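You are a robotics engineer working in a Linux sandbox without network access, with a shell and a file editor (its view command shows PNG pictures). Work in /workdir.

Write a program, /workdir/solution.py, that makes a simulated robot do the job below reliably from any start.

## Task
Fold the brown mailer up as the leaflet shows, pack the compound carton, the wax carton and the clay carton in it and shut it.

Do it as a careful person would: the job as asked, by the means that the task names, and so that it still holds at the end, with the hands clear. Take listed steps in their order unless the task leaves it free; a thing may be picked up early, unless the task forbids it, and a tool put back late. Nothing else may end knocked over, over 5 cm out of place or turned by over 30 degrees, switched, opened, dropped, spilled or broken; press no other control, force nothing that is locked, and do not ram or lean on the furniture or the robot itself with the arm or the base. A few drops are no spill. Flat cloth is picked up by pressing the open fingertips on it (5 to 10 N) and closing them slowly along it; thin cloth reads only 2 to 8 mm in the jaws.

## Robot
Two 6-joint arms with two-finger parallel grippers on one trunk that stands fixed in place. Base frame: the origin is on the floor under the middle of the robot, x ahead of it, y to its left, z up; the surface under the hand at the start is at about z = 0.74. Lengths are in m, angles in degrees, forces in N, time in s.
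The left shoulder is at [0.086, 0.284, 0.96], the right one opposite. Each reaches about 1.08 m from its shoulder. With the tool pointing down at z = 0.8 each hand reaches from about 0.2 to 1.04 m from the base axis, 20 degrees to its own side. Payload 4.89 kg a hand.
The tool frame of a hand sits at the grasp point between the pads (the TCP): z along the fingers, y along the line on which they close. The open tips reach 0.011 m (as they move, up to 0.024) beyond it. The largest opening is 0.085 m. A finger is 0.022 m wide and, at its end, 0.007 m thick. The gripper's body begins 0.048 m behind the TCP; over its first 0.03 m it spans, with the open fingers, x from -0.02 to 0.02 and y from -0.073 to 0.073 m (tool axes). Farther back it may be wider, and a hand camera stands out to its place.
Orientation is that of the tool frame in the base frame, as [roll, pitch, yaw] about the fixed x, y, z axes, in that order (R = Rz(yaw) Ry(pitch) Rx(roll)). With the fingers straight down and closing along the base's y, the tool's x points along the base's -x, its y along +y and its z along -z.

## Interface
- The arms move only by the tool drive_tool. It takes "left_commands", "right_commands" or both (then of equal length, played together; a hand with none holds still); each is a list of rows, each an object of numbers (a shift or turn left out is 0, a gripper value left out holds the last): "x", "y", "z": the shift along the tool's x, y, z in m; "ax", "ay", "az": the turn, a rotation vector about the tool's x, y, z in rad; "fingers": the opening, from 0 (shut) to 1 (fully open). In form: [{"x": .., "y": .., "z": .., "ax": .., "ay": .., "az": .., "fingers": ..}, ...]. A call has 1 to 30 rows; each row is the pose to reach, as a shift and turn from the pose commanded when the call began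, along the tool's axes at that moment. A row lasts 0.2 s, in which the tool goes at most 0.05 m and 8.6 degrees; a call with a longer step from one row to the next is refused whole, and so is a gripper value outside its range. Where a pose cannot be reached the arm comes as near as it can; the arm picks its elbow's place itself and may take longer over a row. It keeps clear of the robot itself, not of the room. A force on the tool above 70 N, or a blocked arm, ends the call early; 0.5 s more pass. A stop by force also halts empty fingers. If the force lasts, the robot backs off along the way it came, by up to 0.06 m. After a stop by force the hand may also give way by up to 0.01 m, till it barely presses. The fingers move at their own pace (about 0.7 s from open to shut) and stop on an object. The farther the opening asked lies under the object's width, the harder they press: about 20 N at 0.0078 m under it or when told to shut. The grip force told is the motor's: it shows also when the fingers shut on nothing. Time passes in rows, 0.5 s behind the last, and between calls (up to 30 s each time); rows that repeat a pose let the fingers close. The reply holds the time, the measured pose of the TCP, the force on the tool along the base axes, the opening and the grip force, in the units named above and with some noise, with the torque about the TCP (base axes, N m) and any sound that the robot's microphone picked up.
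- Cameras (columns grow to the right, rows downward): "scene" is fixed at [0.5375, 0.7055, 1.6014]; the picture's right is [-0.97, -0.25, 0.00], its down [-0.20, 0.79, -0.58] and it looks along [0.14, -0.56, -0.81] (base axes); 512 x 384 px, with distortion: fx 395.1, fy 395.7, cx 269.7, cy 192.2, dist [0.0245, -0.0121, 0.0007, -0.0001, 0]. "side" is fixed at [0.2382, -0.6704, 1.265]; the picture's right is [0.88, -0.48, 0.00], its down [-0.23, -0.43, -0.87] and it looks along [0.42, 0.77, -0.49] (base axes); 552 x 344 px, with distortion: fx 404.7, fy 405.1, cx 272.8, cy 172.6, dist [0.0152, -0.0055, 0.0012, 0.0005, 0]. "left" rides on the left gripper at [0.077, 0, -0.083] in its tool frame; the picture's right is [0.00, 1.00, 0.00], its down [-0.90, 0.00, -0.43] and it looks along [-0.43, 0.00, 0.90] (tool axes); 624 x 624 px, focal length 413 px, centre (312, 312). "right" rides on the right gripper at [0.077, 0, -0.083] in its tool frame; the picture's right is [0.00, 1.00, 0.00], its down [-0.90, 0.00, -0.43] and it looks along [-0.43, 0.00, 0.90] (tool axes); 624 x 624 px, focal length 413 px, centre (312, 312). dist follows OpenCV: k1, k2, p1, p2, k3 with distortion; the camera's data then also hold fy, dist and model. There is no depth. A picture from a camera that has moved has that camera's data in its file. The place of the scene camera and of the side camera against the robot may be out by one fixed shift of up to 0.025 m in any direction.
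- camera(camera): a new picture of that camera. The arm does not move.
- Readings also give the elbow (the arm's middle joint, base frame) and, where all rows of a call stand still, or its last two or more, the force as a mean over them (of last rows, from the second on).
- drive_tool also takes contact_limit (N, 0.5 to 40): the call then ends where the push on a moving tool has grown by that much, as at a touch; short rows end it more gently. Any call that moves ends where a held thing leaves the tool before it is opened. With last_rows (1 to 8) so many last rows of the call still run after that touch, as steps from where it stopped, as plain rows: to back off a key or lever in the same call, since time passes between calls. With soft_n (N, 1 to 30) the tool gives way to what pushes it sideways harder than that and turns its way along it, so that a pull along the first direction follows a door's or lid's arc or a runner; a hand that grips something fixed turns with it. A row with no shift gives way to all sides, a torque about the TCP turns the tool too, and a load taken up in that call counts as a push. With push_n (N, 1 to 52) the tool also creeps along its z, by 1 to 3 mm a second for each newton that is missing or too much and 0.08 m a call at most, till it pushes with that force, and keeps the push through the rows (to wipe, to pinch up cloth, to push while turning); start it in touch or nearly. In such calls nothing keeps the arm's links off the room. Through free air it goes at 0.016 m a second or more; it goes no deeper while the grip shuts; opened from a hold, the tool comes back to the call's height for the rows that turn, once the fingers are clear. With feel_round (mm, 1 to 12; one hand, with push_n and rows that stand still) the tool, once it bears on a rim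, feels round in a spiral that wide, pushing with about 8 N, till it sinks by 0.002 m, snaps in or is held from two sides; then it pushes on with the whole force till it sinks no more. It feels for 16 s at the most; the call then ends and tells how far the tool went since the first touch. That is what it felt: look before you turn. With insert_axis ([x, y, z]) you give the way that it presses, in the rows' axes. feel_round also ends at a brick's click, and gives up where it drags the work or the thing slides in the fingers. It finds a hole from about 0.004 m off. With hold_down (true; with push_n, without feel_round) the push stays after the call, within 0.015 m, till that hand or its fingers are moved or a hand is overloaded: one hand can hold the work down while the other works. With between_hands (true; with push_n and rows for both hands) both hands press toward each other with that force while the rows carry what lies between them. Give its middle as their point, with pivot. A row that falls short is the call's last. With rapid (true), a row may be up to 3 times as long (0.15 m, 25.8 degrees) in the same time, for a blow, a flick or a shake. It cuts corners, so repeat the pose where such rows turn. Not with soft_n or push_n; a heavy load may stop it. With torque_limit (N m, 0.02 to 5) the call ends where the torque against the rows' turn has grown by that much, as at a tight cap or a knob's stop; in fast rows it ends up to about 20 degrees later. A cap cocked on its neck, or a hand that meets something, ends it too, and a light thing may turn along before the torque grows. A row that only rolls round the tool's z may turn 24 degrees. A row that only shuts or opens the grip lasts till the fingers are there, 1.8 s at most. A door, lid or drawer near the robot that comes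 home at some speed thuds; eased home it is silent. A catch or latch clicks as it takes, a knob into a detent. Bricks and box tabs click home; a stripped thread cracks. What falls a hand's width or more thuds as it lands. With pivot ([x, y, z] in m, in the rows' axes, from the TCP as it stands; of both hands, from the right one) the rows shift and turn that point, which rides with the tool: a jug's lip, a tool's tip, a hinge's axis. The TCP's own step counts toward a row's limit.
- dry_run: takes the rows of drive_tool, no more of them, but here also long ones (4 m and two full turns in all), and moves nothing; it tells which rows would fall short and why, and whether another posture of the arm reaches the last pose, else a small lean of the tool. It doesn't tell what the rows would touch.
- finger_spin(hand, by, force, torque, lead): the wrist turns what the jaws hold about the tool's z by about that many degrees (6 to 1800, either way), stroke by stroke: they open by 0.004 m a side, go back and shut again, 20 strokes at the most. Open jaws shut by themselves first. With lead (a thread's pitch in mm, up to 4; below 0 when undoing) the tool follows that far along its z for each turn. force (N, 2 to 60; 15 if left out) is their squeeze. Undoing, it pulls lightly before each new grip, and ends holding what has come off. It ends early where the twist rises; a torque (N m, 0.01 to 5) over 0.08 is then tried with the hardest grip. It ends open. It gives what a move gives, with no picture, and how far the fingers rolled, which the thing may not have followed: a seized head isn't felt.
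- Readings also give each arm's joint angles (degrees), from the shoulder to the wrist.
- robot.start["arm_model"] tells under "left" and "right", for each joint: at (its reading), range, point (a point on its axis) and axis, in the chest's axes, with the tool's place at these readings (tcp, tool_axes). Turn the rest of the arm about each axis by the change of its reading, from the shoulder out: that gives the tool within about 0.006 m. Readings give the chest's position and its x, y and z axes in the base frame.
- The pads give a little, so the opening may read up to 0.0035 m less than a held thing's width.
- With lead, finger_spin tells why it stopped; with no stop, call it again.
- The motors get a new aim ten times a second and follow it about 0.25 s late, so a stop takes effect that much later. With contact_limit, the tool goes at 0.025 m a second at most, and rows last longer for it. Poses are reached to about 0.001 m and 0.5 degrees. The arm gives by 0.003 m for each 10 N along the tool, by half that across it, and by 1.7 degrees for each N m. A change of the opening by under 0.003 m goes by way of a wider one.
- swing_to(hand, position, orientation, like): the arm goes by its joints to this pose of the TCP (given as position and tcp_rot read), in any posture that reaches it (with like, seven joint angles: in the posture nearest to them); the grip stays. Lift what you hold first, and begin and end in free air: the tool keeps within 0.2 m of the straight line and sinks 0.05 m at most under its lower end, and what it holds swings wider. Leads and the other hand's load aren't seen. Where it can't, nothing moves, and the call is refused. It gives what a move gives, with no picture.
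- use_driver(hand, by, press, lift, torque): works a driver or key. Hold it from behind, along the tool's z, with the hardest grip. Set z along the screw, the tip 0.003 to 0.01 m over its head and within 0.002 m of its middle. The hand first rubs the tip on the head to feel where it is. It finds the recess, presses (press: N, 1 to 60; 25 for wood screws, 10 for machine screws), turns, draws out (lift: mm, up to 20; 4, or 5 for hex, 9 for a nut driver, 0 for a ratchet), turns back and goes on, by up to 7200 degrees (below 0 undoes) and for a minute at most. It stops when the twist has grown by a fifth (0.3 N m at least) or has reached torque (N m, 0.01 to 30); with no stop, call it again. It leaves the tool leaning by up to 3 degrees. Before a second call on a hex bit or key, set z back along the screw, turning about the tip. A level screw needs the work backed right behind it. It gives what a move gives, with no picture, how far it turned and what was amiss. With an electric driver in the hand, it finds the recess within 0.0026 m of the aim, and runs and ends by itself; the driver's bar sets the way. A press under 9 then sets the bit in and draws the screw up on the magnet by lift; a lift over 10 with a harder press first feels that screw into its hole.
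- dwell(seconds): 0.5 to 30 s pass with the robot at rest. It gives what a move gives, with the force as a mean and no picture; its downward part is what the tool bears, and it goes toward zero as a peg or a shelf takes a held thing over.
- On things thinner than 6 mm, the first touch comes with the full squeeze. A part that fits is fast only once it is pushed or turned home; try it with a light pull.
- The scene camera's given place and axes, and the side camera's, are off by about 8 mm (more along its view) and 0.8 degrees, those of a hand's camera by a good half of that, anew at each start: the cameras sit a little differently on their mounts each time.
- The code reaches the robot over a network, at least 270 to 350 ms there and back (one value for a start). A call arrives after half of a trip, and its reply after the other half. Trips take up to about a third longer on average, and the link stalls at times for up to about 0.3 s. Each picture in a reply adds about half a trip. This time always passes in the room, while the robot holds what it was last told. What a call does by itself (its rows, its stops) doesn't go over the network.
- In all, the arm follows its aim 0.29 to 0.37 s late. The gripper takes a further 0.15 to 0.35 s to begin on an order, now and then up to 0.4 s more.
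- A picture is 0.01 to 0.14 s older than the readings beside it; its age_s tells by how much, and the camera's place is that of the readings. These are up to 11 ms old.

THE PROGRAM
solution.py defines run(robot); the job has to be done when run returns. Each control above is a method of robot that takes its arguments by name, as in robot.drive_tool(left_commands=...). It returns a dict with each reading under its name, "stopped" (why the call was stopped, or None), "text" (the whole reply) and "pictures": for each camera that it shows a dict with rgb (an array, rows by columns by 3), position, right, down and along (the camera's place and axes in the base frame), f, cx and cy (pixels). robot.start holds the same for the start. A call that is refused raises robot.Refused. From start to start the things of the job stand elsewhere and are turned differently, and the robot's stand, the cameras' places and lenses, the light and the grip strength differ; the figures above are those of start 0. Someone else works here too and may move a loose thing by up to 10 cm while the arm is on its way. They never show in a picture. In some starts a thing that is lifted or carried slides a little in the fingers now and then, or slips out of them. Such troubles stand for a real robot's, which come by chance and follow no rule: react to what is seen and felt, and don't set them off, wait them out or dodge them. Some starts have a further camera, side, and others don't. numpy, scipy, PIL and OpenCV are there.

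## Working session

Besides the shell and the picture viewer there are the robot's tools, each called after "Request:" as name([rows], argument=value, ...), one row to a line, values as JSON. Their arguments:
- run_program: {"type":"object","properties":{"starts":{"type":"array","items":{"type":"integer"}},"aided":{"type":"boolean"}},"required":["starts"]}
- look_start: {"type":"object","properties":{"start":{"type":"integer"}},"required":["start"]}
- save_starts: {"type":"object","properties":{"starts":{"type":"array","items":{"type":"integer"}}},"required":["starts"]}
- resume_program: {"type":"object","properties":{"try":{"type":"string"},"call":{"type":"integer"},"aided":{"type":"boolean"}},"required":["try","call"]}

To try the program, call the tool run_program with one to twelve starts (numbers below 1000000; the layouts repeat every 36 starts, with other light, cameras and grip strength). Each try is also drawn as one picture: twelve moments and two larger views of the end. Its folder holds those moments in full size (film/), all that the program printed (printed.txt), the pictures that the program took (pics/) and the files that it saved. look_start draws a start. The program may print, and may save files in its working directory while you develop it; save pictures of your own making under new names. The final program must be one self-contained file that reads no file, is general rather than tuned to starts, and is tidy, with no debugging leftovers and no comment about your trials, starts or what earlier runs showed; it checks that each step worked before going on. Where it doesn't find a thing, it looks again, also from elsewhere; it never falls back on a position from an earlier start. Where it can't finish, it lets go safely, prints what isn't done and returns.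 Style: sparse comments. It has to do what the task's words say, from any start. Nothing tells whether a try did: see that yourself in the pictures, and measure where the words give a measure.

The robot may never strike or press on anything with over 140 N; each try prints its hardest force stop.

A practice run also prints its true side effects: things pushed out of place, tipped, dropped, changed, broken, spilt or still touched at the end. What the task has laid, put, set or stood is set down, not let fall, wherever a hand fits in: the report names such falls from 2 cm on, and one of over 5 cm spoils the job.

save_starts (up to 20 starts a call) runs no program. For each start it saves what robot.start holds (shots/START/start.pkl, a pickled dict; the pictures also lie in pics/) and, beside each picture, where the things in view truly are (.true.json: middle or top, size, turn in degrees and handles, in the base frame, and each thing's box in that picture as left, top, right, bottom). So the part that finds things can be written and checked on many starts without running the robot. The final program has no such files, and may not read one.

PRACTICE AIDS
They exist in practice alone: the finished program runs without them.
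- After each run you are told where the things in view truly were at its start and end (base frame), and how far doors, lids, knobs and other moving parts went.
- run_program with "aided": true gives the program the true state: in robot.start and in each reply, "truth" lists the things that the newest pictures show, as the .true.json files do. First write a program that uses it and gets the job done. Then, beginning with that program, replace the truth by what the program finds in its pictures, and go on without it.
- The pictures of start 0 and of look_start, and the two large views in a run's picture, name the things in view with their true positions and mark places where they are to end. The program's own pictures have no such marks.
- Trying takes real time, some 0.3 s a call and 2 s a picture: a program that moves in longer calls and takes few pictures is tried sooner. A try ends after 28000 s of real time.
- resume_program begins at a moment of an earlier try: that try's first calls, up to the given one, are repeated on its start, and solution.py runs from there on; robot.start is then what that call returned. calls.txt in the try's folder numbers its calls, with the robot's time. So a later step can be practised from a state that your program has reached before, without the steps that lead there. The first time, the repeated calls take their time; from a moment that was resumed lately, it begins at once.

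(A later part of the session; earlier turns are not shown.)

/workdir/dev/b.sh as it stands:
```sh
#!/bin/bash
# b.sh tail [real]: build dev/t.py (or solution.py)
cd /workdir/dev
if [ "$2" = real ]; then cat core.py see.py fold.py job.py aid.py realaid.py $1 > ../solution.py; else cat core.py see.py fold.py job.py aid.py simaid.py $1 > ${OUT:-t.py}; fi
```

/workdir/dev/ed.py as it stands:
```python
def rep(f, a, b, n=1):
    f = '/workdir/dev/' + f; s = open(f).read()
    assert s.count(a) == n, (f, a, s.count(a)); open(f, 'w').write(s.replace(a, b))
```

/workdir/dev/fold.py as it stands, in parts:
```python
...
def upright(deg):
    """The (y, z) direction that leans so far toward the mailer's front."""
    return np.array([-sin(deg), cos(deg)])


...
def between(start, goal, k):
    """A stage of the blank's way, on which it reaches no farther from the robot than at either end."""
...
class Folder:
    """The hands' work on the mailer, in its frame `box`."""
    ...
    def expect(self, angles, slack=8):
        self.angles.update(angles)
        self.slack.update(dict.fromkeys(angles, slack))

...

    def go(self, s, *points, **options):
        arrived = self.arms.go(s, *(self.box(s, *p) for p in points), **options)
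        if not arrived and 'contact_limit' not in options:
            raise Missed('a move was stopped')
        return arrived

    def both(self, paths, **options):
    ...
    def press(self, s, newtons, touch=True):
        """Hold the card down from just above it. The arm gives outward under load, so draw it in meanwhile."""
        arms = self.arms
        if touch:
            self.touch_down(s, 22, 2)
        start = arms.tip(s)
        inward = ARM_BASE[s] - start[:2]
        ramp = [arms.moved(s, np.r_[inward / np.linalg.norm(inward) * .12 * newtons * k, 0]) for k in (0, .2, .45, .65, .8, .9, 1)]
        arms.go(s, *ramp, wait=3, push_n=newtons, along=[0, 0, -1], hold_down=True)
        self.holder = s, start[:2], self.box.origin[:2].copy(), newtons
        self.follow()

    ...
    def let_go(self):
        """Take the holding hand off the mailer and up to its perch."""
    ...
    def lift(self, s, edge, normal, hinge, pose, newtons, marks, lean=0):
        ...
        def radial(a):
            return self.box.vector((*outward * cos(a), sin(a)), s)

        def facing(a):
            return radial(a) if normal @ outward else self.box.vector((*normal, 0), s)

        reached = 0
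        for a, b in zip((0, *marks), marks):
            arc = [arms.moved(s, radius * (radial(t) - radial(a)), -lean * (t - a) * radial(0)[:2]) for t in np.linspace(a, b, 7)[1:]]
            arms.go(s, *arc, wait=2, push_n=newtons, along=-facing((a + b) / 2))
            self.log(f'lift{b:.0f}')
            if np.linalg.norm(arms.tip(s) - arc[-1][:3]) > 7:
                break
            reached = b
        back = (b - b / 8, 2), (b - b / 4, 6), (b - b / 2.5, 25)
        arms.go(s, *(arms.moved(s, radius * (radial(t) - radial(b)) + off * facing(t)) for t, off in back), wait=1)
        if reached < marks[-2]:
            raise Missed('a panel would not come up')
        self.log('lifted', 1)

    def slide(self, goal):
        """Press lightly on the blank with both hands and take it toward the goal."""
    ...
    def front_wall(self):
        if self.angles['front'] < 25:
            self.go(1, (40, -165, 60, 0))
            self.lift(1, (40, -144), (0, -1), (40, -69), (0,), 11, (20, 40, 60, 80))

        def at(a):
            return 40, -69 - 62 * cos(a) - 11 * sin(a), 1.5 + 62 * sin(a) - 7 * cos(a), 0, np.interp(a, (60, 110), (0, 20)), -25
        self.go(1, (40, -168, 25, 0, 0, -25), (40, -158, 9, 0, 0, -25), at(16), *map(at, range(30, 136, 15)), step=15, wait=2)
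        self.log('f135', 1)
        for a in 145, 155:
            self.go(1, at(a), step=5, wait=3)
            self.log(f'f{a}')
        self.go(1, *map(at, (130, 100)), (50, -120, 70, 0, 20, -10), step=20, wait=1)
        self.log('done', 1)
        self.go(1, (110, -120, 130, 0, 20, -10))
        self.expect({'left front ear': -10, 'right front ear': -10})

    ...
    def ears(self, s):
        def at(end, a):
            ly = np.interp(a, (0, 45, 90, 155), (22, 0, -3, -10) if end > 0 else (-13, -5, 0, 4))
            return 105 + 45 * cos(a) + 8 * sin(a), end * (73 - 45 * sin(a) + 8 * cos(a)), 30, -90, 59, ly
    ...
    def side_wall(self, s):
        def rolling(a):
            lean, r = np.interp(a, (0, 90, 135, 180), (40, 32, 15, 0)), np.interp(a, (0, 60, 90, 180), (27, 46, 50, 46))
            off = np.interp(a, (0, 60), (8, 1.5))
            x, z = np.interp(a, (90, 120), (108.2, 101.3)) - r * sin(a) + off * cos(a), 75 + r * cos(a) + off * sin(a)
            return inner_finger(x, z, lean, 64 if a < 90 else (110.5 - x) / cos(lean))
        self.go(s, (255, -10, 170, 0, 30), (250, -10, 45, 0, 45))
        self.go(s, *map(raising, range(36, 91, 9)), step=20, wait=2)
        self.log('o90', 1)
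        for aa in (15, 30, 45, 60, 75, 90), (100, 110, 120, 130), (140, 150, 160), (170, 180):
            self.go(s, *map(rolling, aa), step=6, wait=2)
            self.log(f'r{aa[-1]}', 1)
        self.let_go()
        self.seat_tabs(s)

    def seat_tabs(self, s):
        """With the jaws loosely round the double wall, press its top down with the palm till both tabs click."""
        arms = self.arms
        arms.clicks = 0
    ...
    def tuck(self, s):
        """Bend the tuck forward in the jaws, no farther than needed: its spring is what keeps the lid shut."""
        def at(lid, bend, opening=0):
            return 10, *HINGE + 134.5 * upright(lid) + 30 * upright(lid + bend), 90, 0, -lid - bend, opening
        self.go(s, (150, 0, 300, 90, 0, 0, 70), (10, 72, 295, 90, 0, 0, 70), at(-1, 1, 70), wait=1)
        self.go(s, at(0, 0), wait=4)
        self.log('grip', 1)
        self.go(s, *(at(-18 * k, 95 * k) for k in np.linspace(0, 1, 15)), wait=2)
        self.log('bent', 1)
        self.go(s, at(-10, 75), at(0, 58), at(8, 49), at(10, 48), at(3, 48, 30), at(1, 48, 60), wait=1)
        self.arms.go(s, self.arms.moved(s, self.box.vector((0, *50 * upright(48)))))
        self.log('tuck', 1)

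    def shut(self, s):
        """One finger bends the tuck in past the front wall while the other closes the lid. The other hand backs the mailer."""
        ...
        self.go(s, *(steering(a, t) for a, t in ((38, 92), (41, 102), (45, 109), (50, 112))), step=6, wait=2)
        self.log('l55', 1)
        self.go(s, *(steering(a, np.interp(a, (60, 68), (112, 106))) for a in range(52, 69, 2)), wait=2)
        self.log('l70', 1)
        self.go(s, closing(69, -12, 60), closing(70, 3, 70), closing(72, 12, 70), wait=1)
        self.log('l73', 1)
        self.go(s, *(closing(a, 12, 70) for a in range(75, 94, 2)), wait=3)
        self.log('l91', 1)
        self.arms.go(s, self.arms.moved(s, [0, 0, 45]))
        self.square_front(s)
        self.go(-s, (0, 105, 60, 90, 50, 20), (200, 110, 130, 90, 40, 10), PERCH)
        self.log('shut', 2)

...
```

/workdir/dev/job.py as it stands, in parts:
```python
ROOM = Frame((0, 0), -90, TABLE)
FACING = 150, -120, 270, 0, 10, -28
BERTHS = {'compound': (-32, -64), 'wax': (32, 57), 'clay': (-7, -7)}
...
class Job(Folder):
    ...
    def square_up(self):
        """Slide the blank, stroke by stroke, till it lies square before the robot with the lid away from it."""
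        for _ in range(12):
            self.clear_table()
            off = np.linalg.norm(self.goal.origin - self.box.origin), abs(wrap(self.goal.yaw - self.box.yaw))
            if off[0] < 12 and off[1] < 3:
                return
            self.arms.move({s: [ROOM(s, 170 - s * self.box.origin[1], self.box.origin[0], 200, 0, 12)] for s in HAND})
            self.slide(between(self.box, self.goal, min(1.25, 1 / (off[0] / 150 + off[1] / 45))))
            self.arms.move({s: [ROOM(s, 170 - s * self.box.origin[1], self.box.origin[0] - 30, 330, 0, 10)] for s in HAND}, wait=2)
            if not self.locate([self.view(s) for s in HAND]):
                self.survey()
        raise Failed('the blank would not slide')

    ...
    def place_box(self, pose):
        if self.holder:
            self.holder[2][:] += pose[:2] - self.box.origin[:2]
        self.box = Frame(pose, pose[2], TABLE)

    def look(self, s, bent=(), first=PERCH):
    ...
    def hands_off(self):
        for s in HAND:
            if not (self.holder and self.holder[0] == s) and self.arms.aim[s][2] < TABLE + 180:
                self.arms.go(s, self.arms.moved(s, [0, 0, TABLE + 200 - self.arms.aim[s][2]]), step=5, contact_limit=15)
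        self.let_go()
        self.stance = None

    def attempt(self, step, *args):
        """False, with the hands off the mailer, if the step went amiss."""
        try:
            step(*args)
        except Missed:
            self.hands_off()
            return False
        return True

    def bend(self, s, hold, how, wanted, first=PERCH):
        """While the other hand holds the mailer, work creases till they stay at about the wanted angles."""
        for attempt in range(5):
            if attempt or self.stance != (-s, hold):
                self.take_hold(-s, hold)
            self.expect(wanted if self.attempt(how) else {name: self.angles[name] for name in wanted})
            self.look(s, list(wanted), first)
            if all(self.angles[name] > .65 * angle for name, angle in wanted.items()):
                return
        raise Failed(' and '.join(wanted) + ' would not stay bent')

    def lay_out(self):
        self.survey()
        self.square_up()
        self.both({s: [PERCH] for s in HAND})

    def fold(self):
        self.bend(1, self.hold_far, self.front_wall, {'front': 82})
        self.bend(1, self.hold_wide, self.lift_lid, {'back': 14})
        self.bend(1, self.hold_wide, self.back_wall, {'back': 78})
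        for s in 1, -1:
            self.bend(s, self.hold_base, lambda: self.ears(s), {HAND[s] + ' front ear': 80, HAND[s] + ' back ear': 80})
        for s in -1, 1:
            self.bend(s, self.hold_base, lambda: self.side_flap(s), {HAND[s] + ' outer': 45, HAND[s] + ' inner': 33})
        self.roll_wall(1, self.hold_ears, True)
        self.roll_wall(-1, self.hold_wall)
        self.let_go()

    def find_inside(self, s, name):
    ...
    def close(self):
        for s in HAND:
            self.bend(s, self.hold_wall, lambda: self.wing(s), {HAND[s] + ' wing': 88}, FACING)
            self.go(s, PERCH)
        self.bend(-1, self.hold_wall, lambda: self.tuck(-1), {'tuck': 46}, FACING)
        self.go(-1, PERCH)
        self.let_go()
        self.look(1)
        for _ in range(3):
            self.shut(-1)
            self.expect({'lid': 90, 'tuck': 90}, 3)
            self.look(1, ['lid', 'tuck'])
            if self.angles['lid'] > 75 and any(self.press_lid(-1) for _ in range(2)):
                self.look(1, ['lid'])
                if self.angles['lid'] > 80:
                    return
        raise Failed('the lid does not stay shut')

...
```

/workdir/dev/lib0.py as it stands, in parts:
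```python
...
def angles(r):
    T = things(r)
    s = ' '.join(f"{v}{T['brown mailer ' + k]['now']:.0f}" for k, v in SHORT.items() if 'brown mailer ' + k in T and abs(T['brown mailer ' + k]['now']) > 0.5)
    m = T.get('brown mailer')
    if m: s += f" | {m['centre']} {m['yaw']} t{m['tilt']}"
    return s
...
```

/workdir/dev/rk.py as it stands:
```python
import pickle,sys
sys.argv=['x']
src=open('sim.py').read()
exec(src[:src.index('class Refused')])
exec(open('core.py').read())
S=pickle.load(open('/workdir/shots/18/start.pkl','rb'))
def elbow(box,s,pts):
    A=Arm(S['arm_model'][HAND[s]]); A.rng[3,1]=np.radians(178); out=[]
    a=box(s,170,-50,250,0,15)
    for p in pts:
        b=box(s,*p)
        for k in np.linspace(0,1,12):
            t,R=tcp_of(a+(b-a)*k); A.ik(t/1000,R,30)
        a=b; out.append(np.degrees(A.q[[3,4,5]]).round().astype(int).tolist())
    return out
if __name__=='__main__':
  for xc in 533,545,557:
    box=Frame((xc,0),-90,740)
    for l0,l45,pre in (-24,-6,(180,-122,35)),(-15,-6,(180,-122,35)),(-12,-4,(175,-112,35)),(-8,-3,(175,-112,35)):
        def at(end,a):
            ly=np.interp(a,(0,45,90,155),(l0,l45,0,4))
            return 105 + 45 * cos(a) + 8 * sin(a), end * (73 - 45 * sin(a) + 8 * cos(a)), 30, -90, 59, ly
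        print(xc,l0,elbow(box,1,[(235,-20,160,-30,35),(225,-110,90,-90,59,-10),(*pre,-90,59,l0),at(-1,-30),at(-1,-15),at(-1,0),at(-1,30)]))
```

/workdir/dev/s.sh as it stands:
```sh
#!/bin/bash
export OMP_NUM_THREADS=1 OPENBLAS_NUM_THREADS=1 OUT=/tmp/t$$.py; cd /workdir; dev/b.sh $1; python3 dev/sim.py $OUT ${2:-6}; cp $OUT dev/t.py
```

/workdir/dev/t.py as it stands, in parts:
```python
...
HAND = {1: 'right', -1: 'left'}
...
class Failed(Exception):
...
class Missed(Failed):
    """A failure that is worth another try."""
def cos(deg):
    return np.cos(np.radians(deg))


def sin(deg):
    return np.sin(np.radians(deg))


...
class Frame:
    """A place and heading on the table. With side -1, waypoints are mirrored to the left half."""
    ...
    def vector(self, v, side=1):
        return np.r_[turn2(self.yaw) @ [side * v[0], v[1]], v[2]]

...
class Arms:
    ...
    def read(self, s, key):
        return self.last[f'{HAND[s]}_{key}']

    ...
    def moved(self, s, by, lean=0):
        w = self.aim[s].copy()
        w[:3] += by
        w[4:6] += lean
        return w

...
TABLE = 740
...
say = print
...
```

```bash
cd /workdir; grep -hE "^ +stop|STOP" runs/02[6-9]_*/log.txt runs/031_*/log.txt | sed -E 's/.*(stop|STOP) //; s/row [0-9]+/row N/' | cut -c1-80 | sort | uniq -c; grep -h heard runs/028_*/log.txt | grep -E "^ +heard" | sort | uniq -c
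cd dev; python3 - <<'E'
from ed import rep
rep('fold.py', """    def go(self, s, *points, **options):
        arrived = self.arms.go(s, *(self.box(s, *p) for p in points), **options)
        if not arrived and 'contact_limit' not in options:
            raise Missed('a move was stopped')
        return arrived
""", """    def drive(self, s, *points, **options):
        \"\"\"A move that only an expected touch may end: a stop by force also ends the other hand's hold.\"\"\"
        arrived = self.arms.go(s, *points, **options)
        if not arrived and 'contact_limit' not in options:
            raise Missed('a move was stopped')
        return arrived

    def go(self, s, *points, **options):
        return self.drive(s, *(self.box(s, *p) for p in points), **options)
""")
rep('fold.py', "        arms.go(s, *ramp, wait=3,", "        self.drive(s, *ramp, wait=3,")
rep('fold.py', "            arms.go(s, *arc, wait=2,", "            self.drive(s, *arc, wait=2,")
rep('fold.py', "        arms.go(s, *(arms.moved(s, radius * (radial(t) - radial(b))", "        self.drive(s, *(arms.moved(s, radius * (radial(t) - radial(b))")
rep('fold.py', "        self.arms.go(s, self.arms.moved(s, self.box.vector((0, *50 * upright(48)))))", "        self.drive(s, self.arms.moved(s, self.box.vector((0, *50 * upright(48)))))")
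rep('fold.py', "        self.arms.go(s, self.arms.moved(s, [0, 0, 45]))", "        self.drive(s, self.arms.moved(s, [0, 0, 45]))")
rep('job.py', "self.arms.aim[s][2] < TABLE + 180:", "self.arms.aim[s][2] < TABLE + 240:")
rep('job.py', "TABLE + 200 - self.arms.aim[s][2]]), step=5, contact_limit=15)", "TABLE + 270 - self.arms.aim[s][2]]), step=5, contact_limit=15)")
rep('job.py', """            self.expect(wanted if self.attempt(how) else {name: self.angles[name] for name in wanted})
            self.look(s, list(wanted), first)
            if all(self.angles[name] > .65 * angle for name, angle in wanted.items()):
""", """            smooth = self.attempt(how)
            self.expect(wanted if smooth else {name: self.angles[name] for name in wanted})
            self.look(s, list(wanted), first)
            if all(self.angles[name] > (.65 if smooth else .8) * angle for name, angle in wanted.items()):
""")
rep('job.py', """        self.roll_wall(1, self.hold_ears, True)
        self.roll_wall(-1, self.hold_wall)
        self.let_go()
""", """        self.let_go()
        for s, hold in (1, self.hold_ears), (-1, self.hold_wall):
            if not any(self.attempt(self.roll_wall, s, hold) for _ in range(3)):
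                raise Failed(f'the {HAND[s]} wall could not be rolled over')
        self.let_go()
""")
rep('job.py', """    def lay_out(self):""", """    def roll_wall(self, s, hold):
        if not self.holder:
            self.look(s)
            hold(-s)
        self.look(s)
        self.side_wall(s)

    def lay_out(self):""")
rep('job.py', """            self.bend(s, self.hold_base, lambda: self.ears(s), {HAND[s] + ' front ear': 80, HAND[s] + ' back ear': 80})""",
"""            self.bend(s, self.hold_base, lambda: self.ears(s), {HAND[s] + ' front ear': 80, HAND[s] + ' back ear': 80}, ASTRIDE)""")
rep('job.py', "FACING = 150,", "ASTRIDE = 170, 20, 260, 0, 15\nFACING = 150,")
rep('job.py', """            self.slide(between(self.box, self.goal, min(1.25, 1 / (off[0] / 150 + off[1] / 45))))""",
"""            self.attempt(self.slide, between(self.box, self.goal, min(1.25, 1 / (off[0] / 150 + off[1] / 45))))""")
rep('job.py', """            self.shut(-1)
            self.expect({'lid': 90, 'tuck': 90}, 3)
""", """            if self.attempt(self.shut, -1):
                self.expect({'lid': 90, 'tuck': 90}, 3)
""")
rep('job.py', """        self.let_go()
        for s in HAND:
            self.arms.go(s, self.arms.moved(s, [0, 0, max(0, TABLE + 200 - self.arms.aim[s][2])]), contact_limit=15)
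""", """        self.hands_off()
""")
E
sed -n '/def let_go/,/PERCH)/p' fold.py; MU_CARD=0.4 EDGE=0.5 ./s.sh nil.py 6 2>&1 | cut -c1-170 | grep -vE " (r[0-9]+|lift[0-9]+|pressed|slid) " | tail -75
```

```text
      2 stopped in row N (left hand): the held thing left the tool; the commanded pose i
      1 stopped in row N (right hand): the held thing left the tool;
     18       heard click, click
    def let_go(self):
        """Take the holding hand off the mailer and up to its perch."""
        if self.holder:
            s = self.holder[0]
            w = self.arms.aim[s]
            if w[6] < 20 and self.tip(s)[0] > 95:
                self.arms.go(s, np.r_[w[:6], 26], wait=2)
            self.release()
            self.arms.go(s, self.arms.moved(s, [0, 0, TABLE + 140 - self.arms.aim[s][2]]))
            self.go(s, PERCH)
  164 b145     r(-30 24 44.1) f(0.3 2.3 2.4) | B142 lbe-2 rbe-2 | off [-0. -1.] 0  T l:leftinnerwall=11 r:backwall=4
  166 b156     r(-30 18 36.3) f(0.7 5.1 8.8) | B149 lbe-8 rbe-8 | off [-0. -2.] 0  T l:leftinnerwall=11 r:backwall=11
  171 done     | B81 Lid0 lbe0 rbe0 | off [-0. -2.] 0  T l:leftinnerwall=11 r:backwall=9 r:lid=3 r:tuckflap=1
  187 hold     l(-45 -5 5.2) f(0.8 0.8 40.0) | F80 lT0 lI0 | off [-0. -0.] 0  T l:leftinnerwall=11
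  195 e90      r(114 28 29.9) f(1.5 0.4 0.0) | B92 rbe87 | off [-1. -2.] -1  T r*:rightbackear=12 l*:lid=1 r:rightbackear=6
  197 e160     r(67 48 30.1) f(1.0 -1.1 0.6) | B66 rbe152 | off [-1. -2.] -1  T r:rightbackear=2 r*:rightbackear=2
  198 ear      r(200 20 50.0) f(0.0 0.0 0.0) | rbe87 | off [-1. -2.] -1  T r*:rightbackear=2 r:rightbackear=2
  203 e90      r(113 -28 29.9) f(1.5 -0.5 0.1) | F92 Lid-1 rfe86 | off [-2.  1.] 0  T r*:rightfrontear=14 l*:frontwall=1 r:rightfrontear=6
  205 e160     r(67 -48 30.1) f(1.1 1.3 0.5) | F70 rfe152 | off [-2.  1.] 0  T r:rightfrontear=3 r*:rightfrontear=2
  207 ear      r(200 -20 49.9) f(0.0 0.0 0.0) | Lid0 rfe87 rbe86 | off [-2.  1.] 0  T r*:rightfrontear=2 r:rightfrontear=1
  226 hold     r(45 -5 5.2) f(-0.8 0.9 40.0) | F71 | off [ 0. -0.] 0  T 
  233 e90      l(-113 28 30.1) f(-1.3 0.4 0.0) | B92 rfe86 lbe88 | off [-0.  0.] 0  T l*:leftbackear=2 l:leftbackear=3
  235 e160     l(-67 48 30.2) f(-1.0 -1.1 0.6) | B68 lbe150 | off [-0.  0.] 0  T l:leftbackear=2 l*:leftbackear=2
  237 ear      l(-200 20 49.9) f(0.0 0.0 0.0) | lbe85 | off [-0.  0.] 0  T l*:leftbackear=1 l:leftbackear=1
  242 e90      l(-113 -28 30.0) f(-1.3 -0.4 0.1) | F92 lfe88 rbe85 | off [-0.  0.] 0  T l*:leftfrontear=2 l:leftfrontear=2
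  244 e160     l(-67 -48 30.2) f(-0.9 1.2 0.4) | F71 lfe150 | off [-0.  0.] 0  T l:leftfrontear=2 l*:leftfrontear=2
  246 ear      l(-200 -20 50.0) f(0.0 0.0 0.0) | lfe86 | off [-0.  0.] 0  T l*:leftfrontear=1 l:leftfrontear=1
  258 edge     l(-274 0 -0.0) f(-7.7 -0.0 0.1) | F72 lfe85 | off [ 1. -0.] 0  T l:leftinnerwall=1
  264 lifted   l(-264 0 69.4) f(0.0 0.0 0.0) | lT-1 lI27 | off [ 2. -0.] 0  T l:leftinnerwall=2
  272 o90      l(-66 -10 98.5) f(-1.3 0.1 2.6) | lfe98 rfe85 lbe97 lO93 lT10 lI59 | off [ 2. -0.] 0  T l*:leftinnerwall=2 l:leftinnerwall=2
  274 back     | lfe86 lbe86 lO46 lT1 lI33 | off [ 2. -0.] 0  T l:leftinnerwall=2 l*:leftinnerwall=0
  291 hold     l(-45 -5 5.2) f(0.9 0.9 40.0) | F73 lfe85 lbe85 rbe84 lO43 lT0 lI32 | off [-0. -0.] 0  T 
  300 edge     r(274 0 -0.0) f(7.6 0.0 0.1) |  | off [-1.  0.] 0  T r:rightinnerwall=1
  307 lifted   r(264 -0 69.4) f(0.0 0.0 0.0) | rT-1 rI27 | off [-2.  0.] 0  T r:rightinnerwall=2
  315 o90      r(67 -10 98.5) f(1.3 -0.3 2.5) | F74 rfe100 rbe98 rO93 rT10 lI31 rI59 | off [-2.  0.] 1  T r*:rightinnerwall=2 r:rightinnerwall=2
  317 back     | rfe88 rbe87 rO46 rT1 rI33 | off [-2.  0.] 1  T r:rightinnerwall=2
  330 ears     l(-113 0 80.5) f(-0.2 0.1 0.2) g85.5 | lfe84 rfe87 lbe84 rT0 | off [0. 0.] -1  T l:leftbackear=3 l:leftfrontear=1
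  332 drawn    l(-99 1 73.0) f(1.4 -3.7 24.3) g49.5 | F89 B83 lfe105 lbe102 | off [0. 0.] -1  T l:leftfrontear=9 l:leftbackear=18
  334 ears     l(-113 -0 76.4) f(-0.0 -0.4 0.6) g85.5 | F85 lfe84 lbe84 rI32 | off [0. 0.] -1  T l:leftfrontear=6 l:leftbackear=13
  336 drawn    l(-101 1 71.5) f(-1.3 -1.1 11.0) g63.5 | F92 B92 Lid-3 lfe109 rfe89 lbe106 rbe89 | off [0. 1.] -1  T l:leftbackear=8 l:leftfrontear=6 l*:lid=1
  339 hold     l(-101 1 70.9) f(-0.0 0.9 25.0) g64.4 | lfe108 lbe105 | off [0. 2.] -1  T l:leftfrontear=14 l*:lid=1 l:leftbackear=13
  344 o90      r(139 -10 81.6) f(0.8 -0.1 0.4) g64.3 | lfe107 rfe90 rbe90 lO42 rO81 rT3 rI36 | off [0. 0.] 0  T l:leftfrontear=14 l*:lid=1 l:leftbackear=11 r*:rightinnerw
  358 down     r(105 -9 15.5) f(2.3 0.4 5.1) g10.0 | F91 B90 Lid0 lfe88 lbe87 rT42 lI30 rI136 rW0 | off [1. 0.] 0  T l:leftfrontear=12 l*:lid=1 l:leftbackear=12 r:rightou
      !! 357.7 right hand body geom 1 touches right wall top 3.0N
  360 pushed   r(104 -7 5.5) f(5.6 -6.7 52.0) g10.8 | F86 B88 lfe86 lbe86 rO90 rT91 rI89 | off [0. 2.] 0 heard=click, click  T r:rightouterwall=9 r:rightinnerwall=2 r*:ri
  362 seated   | B87 rI90 | off [-0.  2.] 0  T r:rightouterwall=6 r*:rightwalltop=18 r:rightinnerwall=0
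  366 o90      l(-139 -10 81.5) f(-0.8 -0.1 0.3) g64.3 | B86 lfe89 lbe89 lO81 lT2 rT90 lI35 | off [0. 0.] 0  T r:rightouterwall=3 r*:rightwalltop=7 r:rightinnerwall=2 l*:
  380 down     l(-105 -10 13.9) f(-0.1 -0.1 0.2) g9.1 | B87 rO89 lT38 rT85 lI141 rI89 | off [-0.  0.] 0  T l:leftouterwall=7 l:leftinnerwall=5 r*:rightwalltop=8 r:rightin
      !! 380.1 left hand body geom 1 touches left wall top 3.5N
  382 pushed   l(-104 -7 5.5) f(-5.2 -6.7 52.0) g10.6 | lO90 lT91 lI89 | off [1. 2.] 0 heard=click, click  T l:leftouterwall=9 l:leftinnerwall=4 l*:leftwalltop=21
  384 seated   | lI90 | off [1. 1.] 0  T l:leftouterwall=6 l*:leftwalltop=18 l:leftinnerwall=1
  391 carton compound | B86 lO89 lT85 lI89 | off [0. 0.] 0  T l:leftouterwall=0 l*:leftwalltop=7
  395 grasp    l(-415 -21 4.3) f(0.0 0.0 -0.6) g35.6 |  | off [0. 0.] 0  T l:compoundcarton=10
  407 set      l(-32 3 7.4) f(0.0 0.6 0.4) g35.6 |  | off [0. 0.] 0  T l:compoundcarton=10
  411 inside compound -32 3 0 |  | off [0. 0.] 0  T l:compoundcarton=10
  416 aside    l(-32 3 9.0) f(0.2 -0.0 0.1) |  | off [0. 0.] 0  T l*:compoundcarton=1
  420 carton wax |  | off [0. 0.] 0  T 
  425 grasp    r(425 -26 4.3) f(-0.0 0.0 -0.6) g49.6 |  | off [0. 0.] 0  T r:waxcarton=11
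  436 set      r(32 3 6.9) f(0.0 0.2 0.0) g49.6 |  | off [0. 0.] 0  T r:waxcarton=11
  440 inside wax 32 3 0 |  | off [0. 0.] 0  T r:waxcarton=10
  445 aside    r(18 3 9.0) f(-0.2 -0.0 0.1) |  | off [0. 0.] 0  T r*:waxcarton=1
  450 carton clay |  | off [0. 0.] 0  T 
  454 grasp    r(321 198 4.3) f(-0.0 0.0 -0.6) g44.6 |  | off [0. 0.] 0  T r:claycarton=10
  467 set      r(-7 3 7.1) f(-0.2 0.0 0.8) g44.6 |  | off [0. 0.] 0  T r:claycarton=10 r*:compoundcarton=0
  471 inside clay -7 3 0 |  | off [0. 0.] 0  T r:claycarton=10 r*:waxcarton=0 r*:compoundcarton=0
  481 hold     l(-107 -31 77.7) f(-0.2 2.8 39.9) g56.2 |  | off [0. 0.] 0  T l:leftwalltop=10
  489 w90      r(105 61 127.9) f(2.7 1.7 -0.3) g70.9 | B91 Lid5 lO90 rW84 | off [-1. -1.] 0 tilt1  T l:leftwalltop=10 r*:rightlidwing=4 r:rightlidwing=4
  491 w160     r(59 63 127.7) f(1.4 0.5 -0.7) g18.0 | B87 Lid2 lO89 rW160 | off [-0. -2.] 0  T l:leftwalltop=10 r:rightlidwing=4 r:lid=4
  495 wing     | B86 Lid0 rW93 | off [-0. -2.] 0  T l:leftwalltop=10 r:lid=2 r:rightlidwing=2
  512 hold     r(107 -31 77.4) f(0.4 -2.4 40.2) g56.3 |  | off [-0.  1.] 0  T l:leftwalltop=10 r:rightwalltop=13
  519 w90      l(-105 61 128.0) f(-2.8 1.9 -0.4) g70.9 | F85 B91 Lid5 lW85 | off [-0. -1.] 1 tilt1  T r:rightwalltop=14 l*:leftlidwing=4 l:leftlidwing=4
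  522 w160     l(-59 63 127.8) f(-1.4 0.6 -0.7) g18.0 | B88 Lid2 lT84 lW161 | off [0. 0.] 1  T l:leftlidwing=4 r:rightwalltop=10 l:lid=4
  526 wing     | B87 Lid0 lW93 | off [0. 0.] 1  T l:lid=2 l:leftlidwing=2 r:rightwalltop=10
  534 grip     l(-10 70 242.6) f(-0.9 5.6 4.6) | B89 Lid1 Tk-1 rW92 | off [0. 0.] 0  T r:rightwalltop=10 l:tuckflap=15
  538 bent     l(-10 81 212.7) f(-1.1 -1.4 4.3) g2.4 | B85 Lid-9 Tk90 rT84 | off [-1.  0.] 0  T l:tuckflap=60 r:rightwalltop=11
  540 tuck     | B91 Lid0 Tk48 | off [-2. -2.] 0  T l:tuckflap=13 r:rightwalltop=11
  561 l40      l(0 -13 165.4) f(1.1 -1.7 3.2) g71.0 r(200 -20 140.0) f(0.0 0.0 0.0) | Lid39 Tk77 lT85 | off [0. 0.] 0  T r:rightwalltop=11 l:tuckflap=4
  564 fence    l(0 -13 165.3) f(1.0 -1.5 3.1) g71.0 r(-0 82 55.2) f(0.0 0.0 0.0) |  | off [0. 0.] 0  T l:tuckflap=4
  567 l55      l(-0 -25 133.1) f(-0.2 -3.2 2.8) g47.4 r(-0 83 55.3) f(0.0 1.6 0.3) | Lid52 Tk113 | off [-1.  3.] 0  T l:tuckflap=5 r*:lid=1 r*:backwall=2
  569 l70      l(0 -40 100.9) f(0.1 -3.2 1.4) g50.2 r(-0 83 55.3) f(0.1 2.3 0.5) | Lid70 Tk105 rW93 | off [-1.  3.] 0  T l:tuckflap=4 r*:backwall=2
  571 l73      l(0 -57 116.2) f(-0.1 1.6 2.4) g70.9 r(-0 82 55.2) f(0.0 0.0 0.0) | Tk100 | off [-1.  1.] 0  T l:tuckflap=3 r*:backwall=2 l:lid=3
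  574 l91      l(0 -63 82.6) f(-1.0 -0.6 7.5) g70.8 r(-0 82 55.2) f(0.0 0.0 0.0) | Lid91 Tk88 rT85 lI90 rI90 lW95 rW95 | off [-1.  1.] 0  T l:lid=4
  579 nudged   l(-0 -78 60.3) f(-0.3 -1.0 -0.0) r(-0 83 55.2) f(0.0 0.6 0.0) | F89 | off [-1.  3.] 0  T l*:frontwall=3 r*:backwall=5
  583 shut     l(-0 -100 140.0) f(0.2 0.3 0.4) |  | off [-1.  3.] 0  T r*:backwall=1
robot 594s, real 70s, calls 332, fmax 53
```

```bash
cd /workdir/dev; cat > inj.py <<'E'
import os
TAGS = os.environ.get('INJ', 'e90').split(',')
def faulty(self, tag, *a, f=Folder.log, **k):
    f(self, tag, *a, **k)
    if tag in TAGS:
        TAGS.remove(tag); say('  >>> injected at ' + tag); raise Missed('test')
Folder.log = faulty
E
for t in f135,e90 b100,w90 lift40,drawn b115,grip r90 l40 l70; do (INJ=$t MU_CARD=0.4 EDGE=0.5 ./s.sh inj.py 6 > /tmp/inj_$t.txt 2>&1 &) ; sleep 1; done; sleep 240; for f in /tmp/inj_*.txt; do echo == $f; grep -E ">>>|Not done|EXC|robot [0-9]|l91|clear" $f | cut -c1-170; done
```

```text
== /tmp/inj_b100,w90.txt
  >>> injected at b100
Not done: folding, packing, shutting (an arm fell short).
robot 197s, real 73s, calls 112, fmax 52
== /tmp/inj_b115,grip.txt
  >>> injected at b115
Not done: folding, packing, shutting (the mailer could not be held).
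robot 291s, real 111s, calls 165, fmax 54
== /tmp/inj_f135,e90.txt
  >>> injected at f135
  >>> injected at e90
  614 l91      l(0 -63 82.6) f(-1.1 -0.6 7.3) g70.8 r(-0 82 55.1) f(0.0 0.0 0.0) | Lid91 Tk88 rT85 lI90 rI90 lW95 rW95 | off [0. 1.] 0  T l:lid=4
robot 634s, real 196s, calls 344, fmax 53
== /tmp/inj_l40.txt
  >>> injected at l40
  597 l91      l(0 -63 82.6) f(-1.4 -2.1 7.4) g70.4 r(-0 82 55.3) f(-0.2 0.9 0.2) | Lid93 Tk86 lI90 rI90 lW95 rW95 | off [-1.  1.] 0  T r*:backwall=1 l:lid=4
robot 617s, real 193s, calls 338, fmax 53
== /tmp/inj_l70.txt
  >>> injected at l70
  612 l91      l(0 -63 82.6) f(-1.3 -2.1 7.3) g70.4 r(-0 82 55.1) f(-0.2 0.8 0.2) | Lid94 Tk85 lI90 rI90 lW95 rW95 | off [0. 0.] 0  T r*:backwall=1 l:lid=4
robot 632s, real 194s, calls 344, fmax 53
== /tmp/inj_lift40,drawn.txt
  >>> injected at lift40
Not done: folding, packing, shutting (front would not stay bent).
robot 240s, real 90s, calls 145, fmax 47
== /tmp/inj_r90.txt
  >>> injected at r90
  612 l91      l(0 -63 82.6) f(-1.0 -0.6 7.3) g70.8 r(-0 82 55.1) f(0.0 0.0 0.0) | Lid91 Tk88 rT85 lI90 rI90 lW95 rW95 | off [-1.  1.] 0  T l:lid=4
robot 632s, real 194s, calls 351, fmax 53
```

```bash
cd /tmp; for f in inj_b100,w90.txt inj_b115,grip.txt inj_lift40,drawn.txt; do echo == $f; grep -A11 -B1 ">>>" $f | cut -c1-200; done
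```

```text
== inj_b100,w90.txt
  144 b100     | F82 B90 Lid7 Tk1 | off [0. 0.] 0  T r*:tuckflap=5
  >>> injected at b100
  162 hold     l(-10 -8 2.2) f(1.8 1.4 50.0) g87.3 | F80 B67 Lid4 Tk2 rO-1 | off [ 5. -3.] -6 tilt3  T r*:tuckflap=2 r:tuckflap=1
      !! 168.1 right hand body geom 5 touches tuck flap 0.4N
  171 b100     | B91 Lid7 Tk1 lO-1 | off [0. 0.] 1 tilt3  T r:tuckflap=2 r*:tuckflap=5
  173 rest     r(79 277 110.7) f(2.2 5.9 5.1) | F79 B12 Lid41 Tk7 rO0 | off [-1. -0.] 1 tilt9  T r*:tuckflap=17
      !! 177.6 left out of reach 0.005 q=[  23.   52.    0.   53.   84.   88. -175.]
Not done: folding, packing, shutting (an arm fell short).
robot 197s, real 73s, calls 112, fmax 52
== inj_b115,grip.txt
  160 b115     r(20 -5 129.1) f(0.1 0.3 0.8) | B121 Lid5 | off [-0. -0.] 0  T l:leftinnerwall=11 r*:tuckflap=1 r:tuckflap=1 r:lid=2
  >>> injected at b115
  183 hold     l(-45 -5 5.2) f(1.2 0.1 40.0) | F83 B50 Lid0 lT0 lI0 | off [ -0. -11.] -5  T l:leftinnerwall=11 r:lid=1 r:tuckflap=8 l*:frontwall=2
      !! 186.4 right out of reach 0.085 q=[-9. 83.  0.  2. 35. 65. -2.]
      !! 188.8 arm link touches rightL2 wax carton
  191 e90      r(113 28 30.2) f(1.2 0.7 0.5) | F82 B85 rbe82 | off [-5. -2.] 1  T r*:rightbackear=49 r:rightbackear=2
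  193 e160     r(67 49 30.2) f(1.5 -0.7 0.7) | B56 Lid-1 rbe140 | off [-5. -1.] 1  T r:rightbackear=3
  194 ear      r(200 20 50.0) f(0.0 0.0 -0.0) | rbe79 | off [-5. -1.] 1  T r:rightbackear=1
  199 e90      r(122 -32 33.0) f(24.9 -14.9 9.1) | F106 B55 Lid0 lfe-1 rfe31 lO2 rO-7 rT5 rI1 | off [-9.  9.] 7 tilt1  T r*:rightfrontear=32 l*:frontwall=4
  201 e160     r(69 -50 30.7) f(7.8 -5.3 2.1) | F97 B54 Lid-1 lfe0 rfe28 lO1 rO-1 rT1 rI0 | off [-19.  18.] 12  T l*:frontwall=5 r*:rightfrontear=38 r:rightfrontear=4 r*:frontwall=24
  203 ear      r(200 -20 49.9) f(0.0 0.0 0.0) | F85 rfe8 lO0 rO0 rT0 | off [-17.  21.] 14  T r*:rightfrontear=8 r*:frontwall=10
  222 hold     l(-45 -5 5.2) f(1.3 -0.1 40.0) | F83 rbe78 | off [-0. -0.] 0  T 
  230 e90      r(113 -28 30.0) f(1.3 -0.4 0.1) | F92 B53 rfe88 | off [ 0. -0.] 0  T r*:rightfrontear=2 r:rightfrontear=4
== inj_lift40,drawn.txt
   89 lift40   r(40 -136 49.6) f(1.2 -9.9 4.4) | F40 | off [0. 1.] 0  T r:frontwall=3
  >>> injected at lift40
  111 hold     l(10 45 4.9) f(0.3 0.8 45.0) | F11 | off [-0. -0.] 0  T r:frontwall=3
  119 edge     r(40 -153 1.0) f(0.6 -10.6 1.7) | F12 | off [0. 1.] 0  T r:frontwall=2 r*:frontwall=2
  120 lift20   r(40 -143 26.1) f(0.9 -10.1 3.1) | F33 | off [0. 1.] 0  T r*:frontwall=2 r:frontwall=2
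  122 lift40   r(40 -122 45.1) f(0.1 -6.5 3.6) | F56 | off [0. 1.] 0  T r*:frontwall=2 r:frontwall=1
  146 hold     l(10 45 4.9) f(0.3 0.8 45.0) | F21 | off [-0. -0.] 0  T r*:frontwall=2 r:frontwall=2
  154 edge     r(40 -149 1.7) f(0.8 -10.5 3.6) | F22 | off [0. 0.] 0  T r:frontwall=2 r*:frontwall=2
  155 lift20   r(40 -133 25.7) f(0.4 -7.9 4.4) | F45 | off [0. 1.] 0  T r*:frontwall=2 r:frontwall=2
  180 hold     l(10 45 4.9) f(0.3 0.8 45.0) | F22 | off [-0. -0.] 0  T r*:frontwall=2 r:frontwall=2
  187 edge     r(40 -150 1.7) f(0.8 -10.5 3.6) |  | off [0. 0.] 0  T r:frontwall=2 r*:frontwall=2
  189 lift20   r(40 -133 25.6) f(0.4 -7.9 4.4) | F45 | off [0. 0.] 0  T r*:frontwall=2 r:frontwall=2
  213 hold     l(10 45 4.9) f(0.3 0.8 45.0) | F22 | off [-0. -0.] 0  T r*:frontwall=2 r:frontwall=2
```

```bash
cd /workdir/dev; python3 - <<'E'
from ed import rep
rep('fold.py', "if self.angles['front'] < 25:", "if self.angles['front'] < 17:")
E
cat > et.py <<'E'
def probed(self, s, f=Folder.ears):
    names = [HAND[s] + ' front ear', HAND[s] + ' back ear']
    old = {n: self.angles[n] for n in names}
    if max(old.values()) < 30:
        pose = self.box.pose; slack = dict(self.slack)
        self.expect(dict.fromkeys(names, 80)); say('      probe of unbent ears'); self.look(s, names, ASTRIDE)
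        self.angles.update(old); self.slack = slack; self.place_box(pose)
    f(self, s)
Folder.ears = probed
E
(INJ=lift40,drawn MU_CARD=0.4 EDGE=0.5 ./s.sh inj.py 6 > /tmp/i1.txt 2>&1 &); sleep 1; MU_CARD=0.4 EDGE=0.385 ./s.sh et.py 18 > /tmp/i2.txt 2>&1; sleep 15; for f in /tmp/i1.txt /tmp/i2.txt; do grep -E ">>>|Not done|EXC|robot [0-9]|l91|clear|!!|nudged" $f | cut -c1-170; done; ./b.sh et.py real
```

```text
  >>> injected at lift40
  >>> injected at drawn
      !! 421.3 right hand body geom 1 touches right wall top 2.4N
      !! 443.7 left hand body geom 1 touches left wall top 4.7N
  638 l91      l(-0 -63 82.6) f(-1.2 -0.5 7.3) g70.8 r(-0 82 55.1) f(0.0 0.0 0.0) | Lid91 Tk88 rT85 lI90 rI90 lW95 rW95 | off [0. 1.] 0  T l:lid=4
  642 nudged   l(0 -78 60.3) f(-0.1 -1.3 -0.1) r(-0 83 55.1) f(-0.1 0.5 0.1) | F89 | off [0. 3.] 0  T l*:frontwall=3 r*:backwall=3
robot 657s, real 65s, calls 368, fmax 53
      !! 225.8 left out of reach 0.008 q=[-27.  21.   0. 156. 156.  32.  53.]
      !! 344.9 right hand body geom 1 touches right wall top 2.6N
      !! 367.3 left hand body geom 1 touches left wall top 5.2N
  561 l91      l(0 -63 82.6) f(-1.3 -0.5 7.3) g70.8 r(-0 82 55.1) f(0.0 0.0 0.0) | Lid91 Tk88 rT85 lI90 rI90 lW95 rW95 | off [0. 1.] 0  T l:lid=4
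  566 nudged   l(0 -79 60.3) f(0.0 -0.7 -0.2) r(-0 83 55.1) f(0.2 0.3 0.2) | F89 | off [0. 3.] 0  T l*:frontwall=2 r*:backwall=2
robot 580s, real 61s, calls 322, fmax 53
```

```bash
cd /workdir/dev; grep -n "rng" sim.py | cut -c1-220; grep -B3 -A2 "out of reach" /tmp/i2.txt | cut -c1-160; python3 - <<'E'
import os; os.chdir('/workdir/dev')
src=open('rk.py').read().split("if __name__")[0]; exec(src)
for xc in 533,545:
    box=Frame((xc,0),-90,740)
    for l0,w,x in (-24,-122,180),(-13,-117,177),(-13,-132,177),(-8,-132,177),(-4,-132,177),(-4,-130,172),(0,-132,177):
        def at(end,a):
            ly=np.interp(a,(-45,0,45,90,155),(l0,-13,-5,0,4))
            return 105 + 45 * cos(a) + 8 * sin(a), end * (73 - 45 * sin(a) + 8 * cos(a)), 30, -90, 59, ly
        print(xc,l0,w,x,[e[0] for e in elbow(box,1,[(235,-20,160,-30,35),(225,w+7,90,-90,59,max(l0,-10)),(200,w+3,60,-90,59,l0),(x,w,35,-90,59,l0),at(-1,-45),at(-1,-30),at(-1,-15),at(-1,0),at(-1,30)])])
E
```

```text
69:        s.at = np.radians(m['at']); s.pt = np.array(m['point']) + [0, 0, .96]; s.ax = np.array(m['axis']); s.rng = np.radians(m['range']); s.rng[3, 1] = np.radians(156)
86:            q = np.clip(q + d * min(1, .3 / np.abs(d).max()), s.rng[:, 0], s.rng[:, 1])
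130:        s.touched = {}; s.frames = []; s.sound = []; s.warned = {}; s.ncall = 0; s.fmax = 0; s.rng = np.random.default_rng(start); s.Tq = {}
205:            r[h + '_wrist_force'] = (s.F[h] + s.rng.normal(0, .2, 3)).round(1).tolist()
  220 e90      l(-113 28 30.0) f(-1.3 0.4 0.0) | B92 lbe89 | off [-0.  0.] 0  T l*:leftbackear=2 l:leftbackear=3
  222 e160     l(-66 48 30.2) f(-1.0 -1.1 0.6) | B68 lbe150 | off [-0.  0.] 0  T l:leftbackear=3 l*:leftbackear=2
  224 ear      l(-200 20 49.9) f(0.0 0.0 0.0) | lbe86 | off [-0.  0.] 0  T l*:leftbackear=1 l:leftbackear=1
      !! 225.8 left out of reach 0.008 q=[-27.  21.   0. 156. 156.  32.  53.]
  229 e90      l(-113 -28 30.0) f(-1.3 -0.4 0.1) | F92 lfe88 lbe85 rbe85 | off [-0.  0.] 0  T l*:leftfrontear=2 l:leftfrontear=2
  231 e160     l(-67 -48 30.2) f(-1.0 1.2 0.4) | F71 lfe150 | off [-0.  0.] 0  T l:leftfrontear=2 l*:leftfrontear=2
533 -24 -122 180 [125, 150, 162, 161, 155, 154, 152, 148, 142]
533 -13 -117 177 [125, 149, 154, 155, 152, 151, 150, 148, 142]
533 -13 -132 177 [125, 151, 156, 157, 152, 151, 150, 148, 142]
533 -8 -132 177 [125, 150, 153, 154, 150, 150, 149, 148, 142]
533 -4 -132 177 [125, 147, 150, 151, 147, 148, 149, 148, 142]
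533 -4 -130 172 [125, 147, 149, 151, 147, 148, 149, 148, 142]
533 0 -132 177 [125, 144, 147, 148, 145, 147, 148, 148, 142]
545 -24 -122 180 [123, 148, 160, 159, 153, 152, 150, 147, 140]
545 -13 -117 177 [123, 148, 152, 153, 150, 150, 148, 147, 140]
545 -13 -132 177 [123, 150, 154, 155, 150, 150, 148, 147, 140]
545 -8 -132 177 [123, 148, 151, 152, 148, 148, 147, 147, 140]
545 -4 -132 177 [123, 145, 148, 149, 146, 146, 147, 147, 140]
545 -4 -130 172 [123, 145, 148, 149, 146, 146, 147, 147, 140]
545 0 -132 177 [123, 143, 145, 146, 143, 145, 146, 147, 140]
```

```bash
cd /workdir/dev; python3 - <<'E'
from ed import rep
rep('fold.py', "ly = np.interp(a, (0, 45, 90, 155), (22, 0, -3, -10) if end > 0 else (-13, -5, 0, 4))", "ly = np.interp(a, (-45, 0, 45, 90, 155), (22, 22, 0, -3, -10) if end > 0 else (-6, -13, -5, 0, 4))")
E
MU_CARD=0.4 EDGE=0.385 ./s.sh et.py 18 > /tmp/i2.txt 2>&1; grep -E ">>>|Not done|EXC|robot [0-9]|l91|clear|!!|nudged| e90| ear " /tmp/i2.txt | cut -c1-190; ./b.sh et.py real
```

```text
  181 e90      r(113 28 30.1) f(1.5 0.4 0.0) | B92 rbe87 | off [-1. -2.] -1  T r*:rightbackear=12 l*:lid=1 r:rightbackear=5
  184 ear      r(200 20 50.0) f(0.0 0.0 0.0) | rbe87 | off [-1. -1.] -1  T r*:rightbackear=2 r:rightbackear=2
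  189 e90      r(114 -28 30.0) f(1.5 -0.5 0.1) | F92 Lid-1 rfe85 | off [-2.  1.] 0  T r*:rightfrontear=13 l*:frontwall=1 r:rightfrontear=5
  193 ear      r(200 -20 49.9) f(0.0 0.0 -0.0) | rfe87 rbe86 | off [-2.  1.] 0  T r*:rightfrontear=2 r:rightfrontear=1
  220 e90      l(-113 28 30.0) f(-1.3 0.4 0.0) | B92 Lid0 lbe89 | off [-0.  0.] 0  T l*:leftbackear=2 l:leftbackear=3
  224 ear      l(-200 20 49.9) f(0.0 0.0 -0.0) | F72 lbe86 | off [-0.  0.] 0  T l*:leftbackear=1 l:leftbackear=1
  229 e90      l(-113 -28 30.0) f(-1.3 -0.4 0.1) | F92 lfe88 lbe85 rbe85 | off [-0.  0.] 0  T l*:leftfrontear=2 l:leftfrontear=2
  233 ear      l(-200 -20 50.0) f(0.0 0.0 0.0) | lfe86 | off [-0.  0.] 0  T l*:leftfrontear=1 l:leftfrontear=1
      !! 344.9 right hand body geom 1 touches right wall top 2.5N
      !! 367.3 left hand body geom 1 touches left wall top 10.6N
  561 l91      l(0 -63 82.6) f(-1.2 -0.5 7.4) g70.8 r(-0 82 55.1) f(0.0 0.0 0.0) | Lid91 Tk88 rT85 lI90 rI90 lW95 rW95 | off [0. 1.] 0  T l:lid=4
  566 nudged   l(-0 -79 60.2) f(0.0 -0.7 -0.2) r(-0 83 55.1) f(0.2 0.3 0.2) | F89 | off [0. 3.] 0  T l*:frontwall=2 r*:backwall=2
robot 581s, real 60s, calls 322, fmax 53
```

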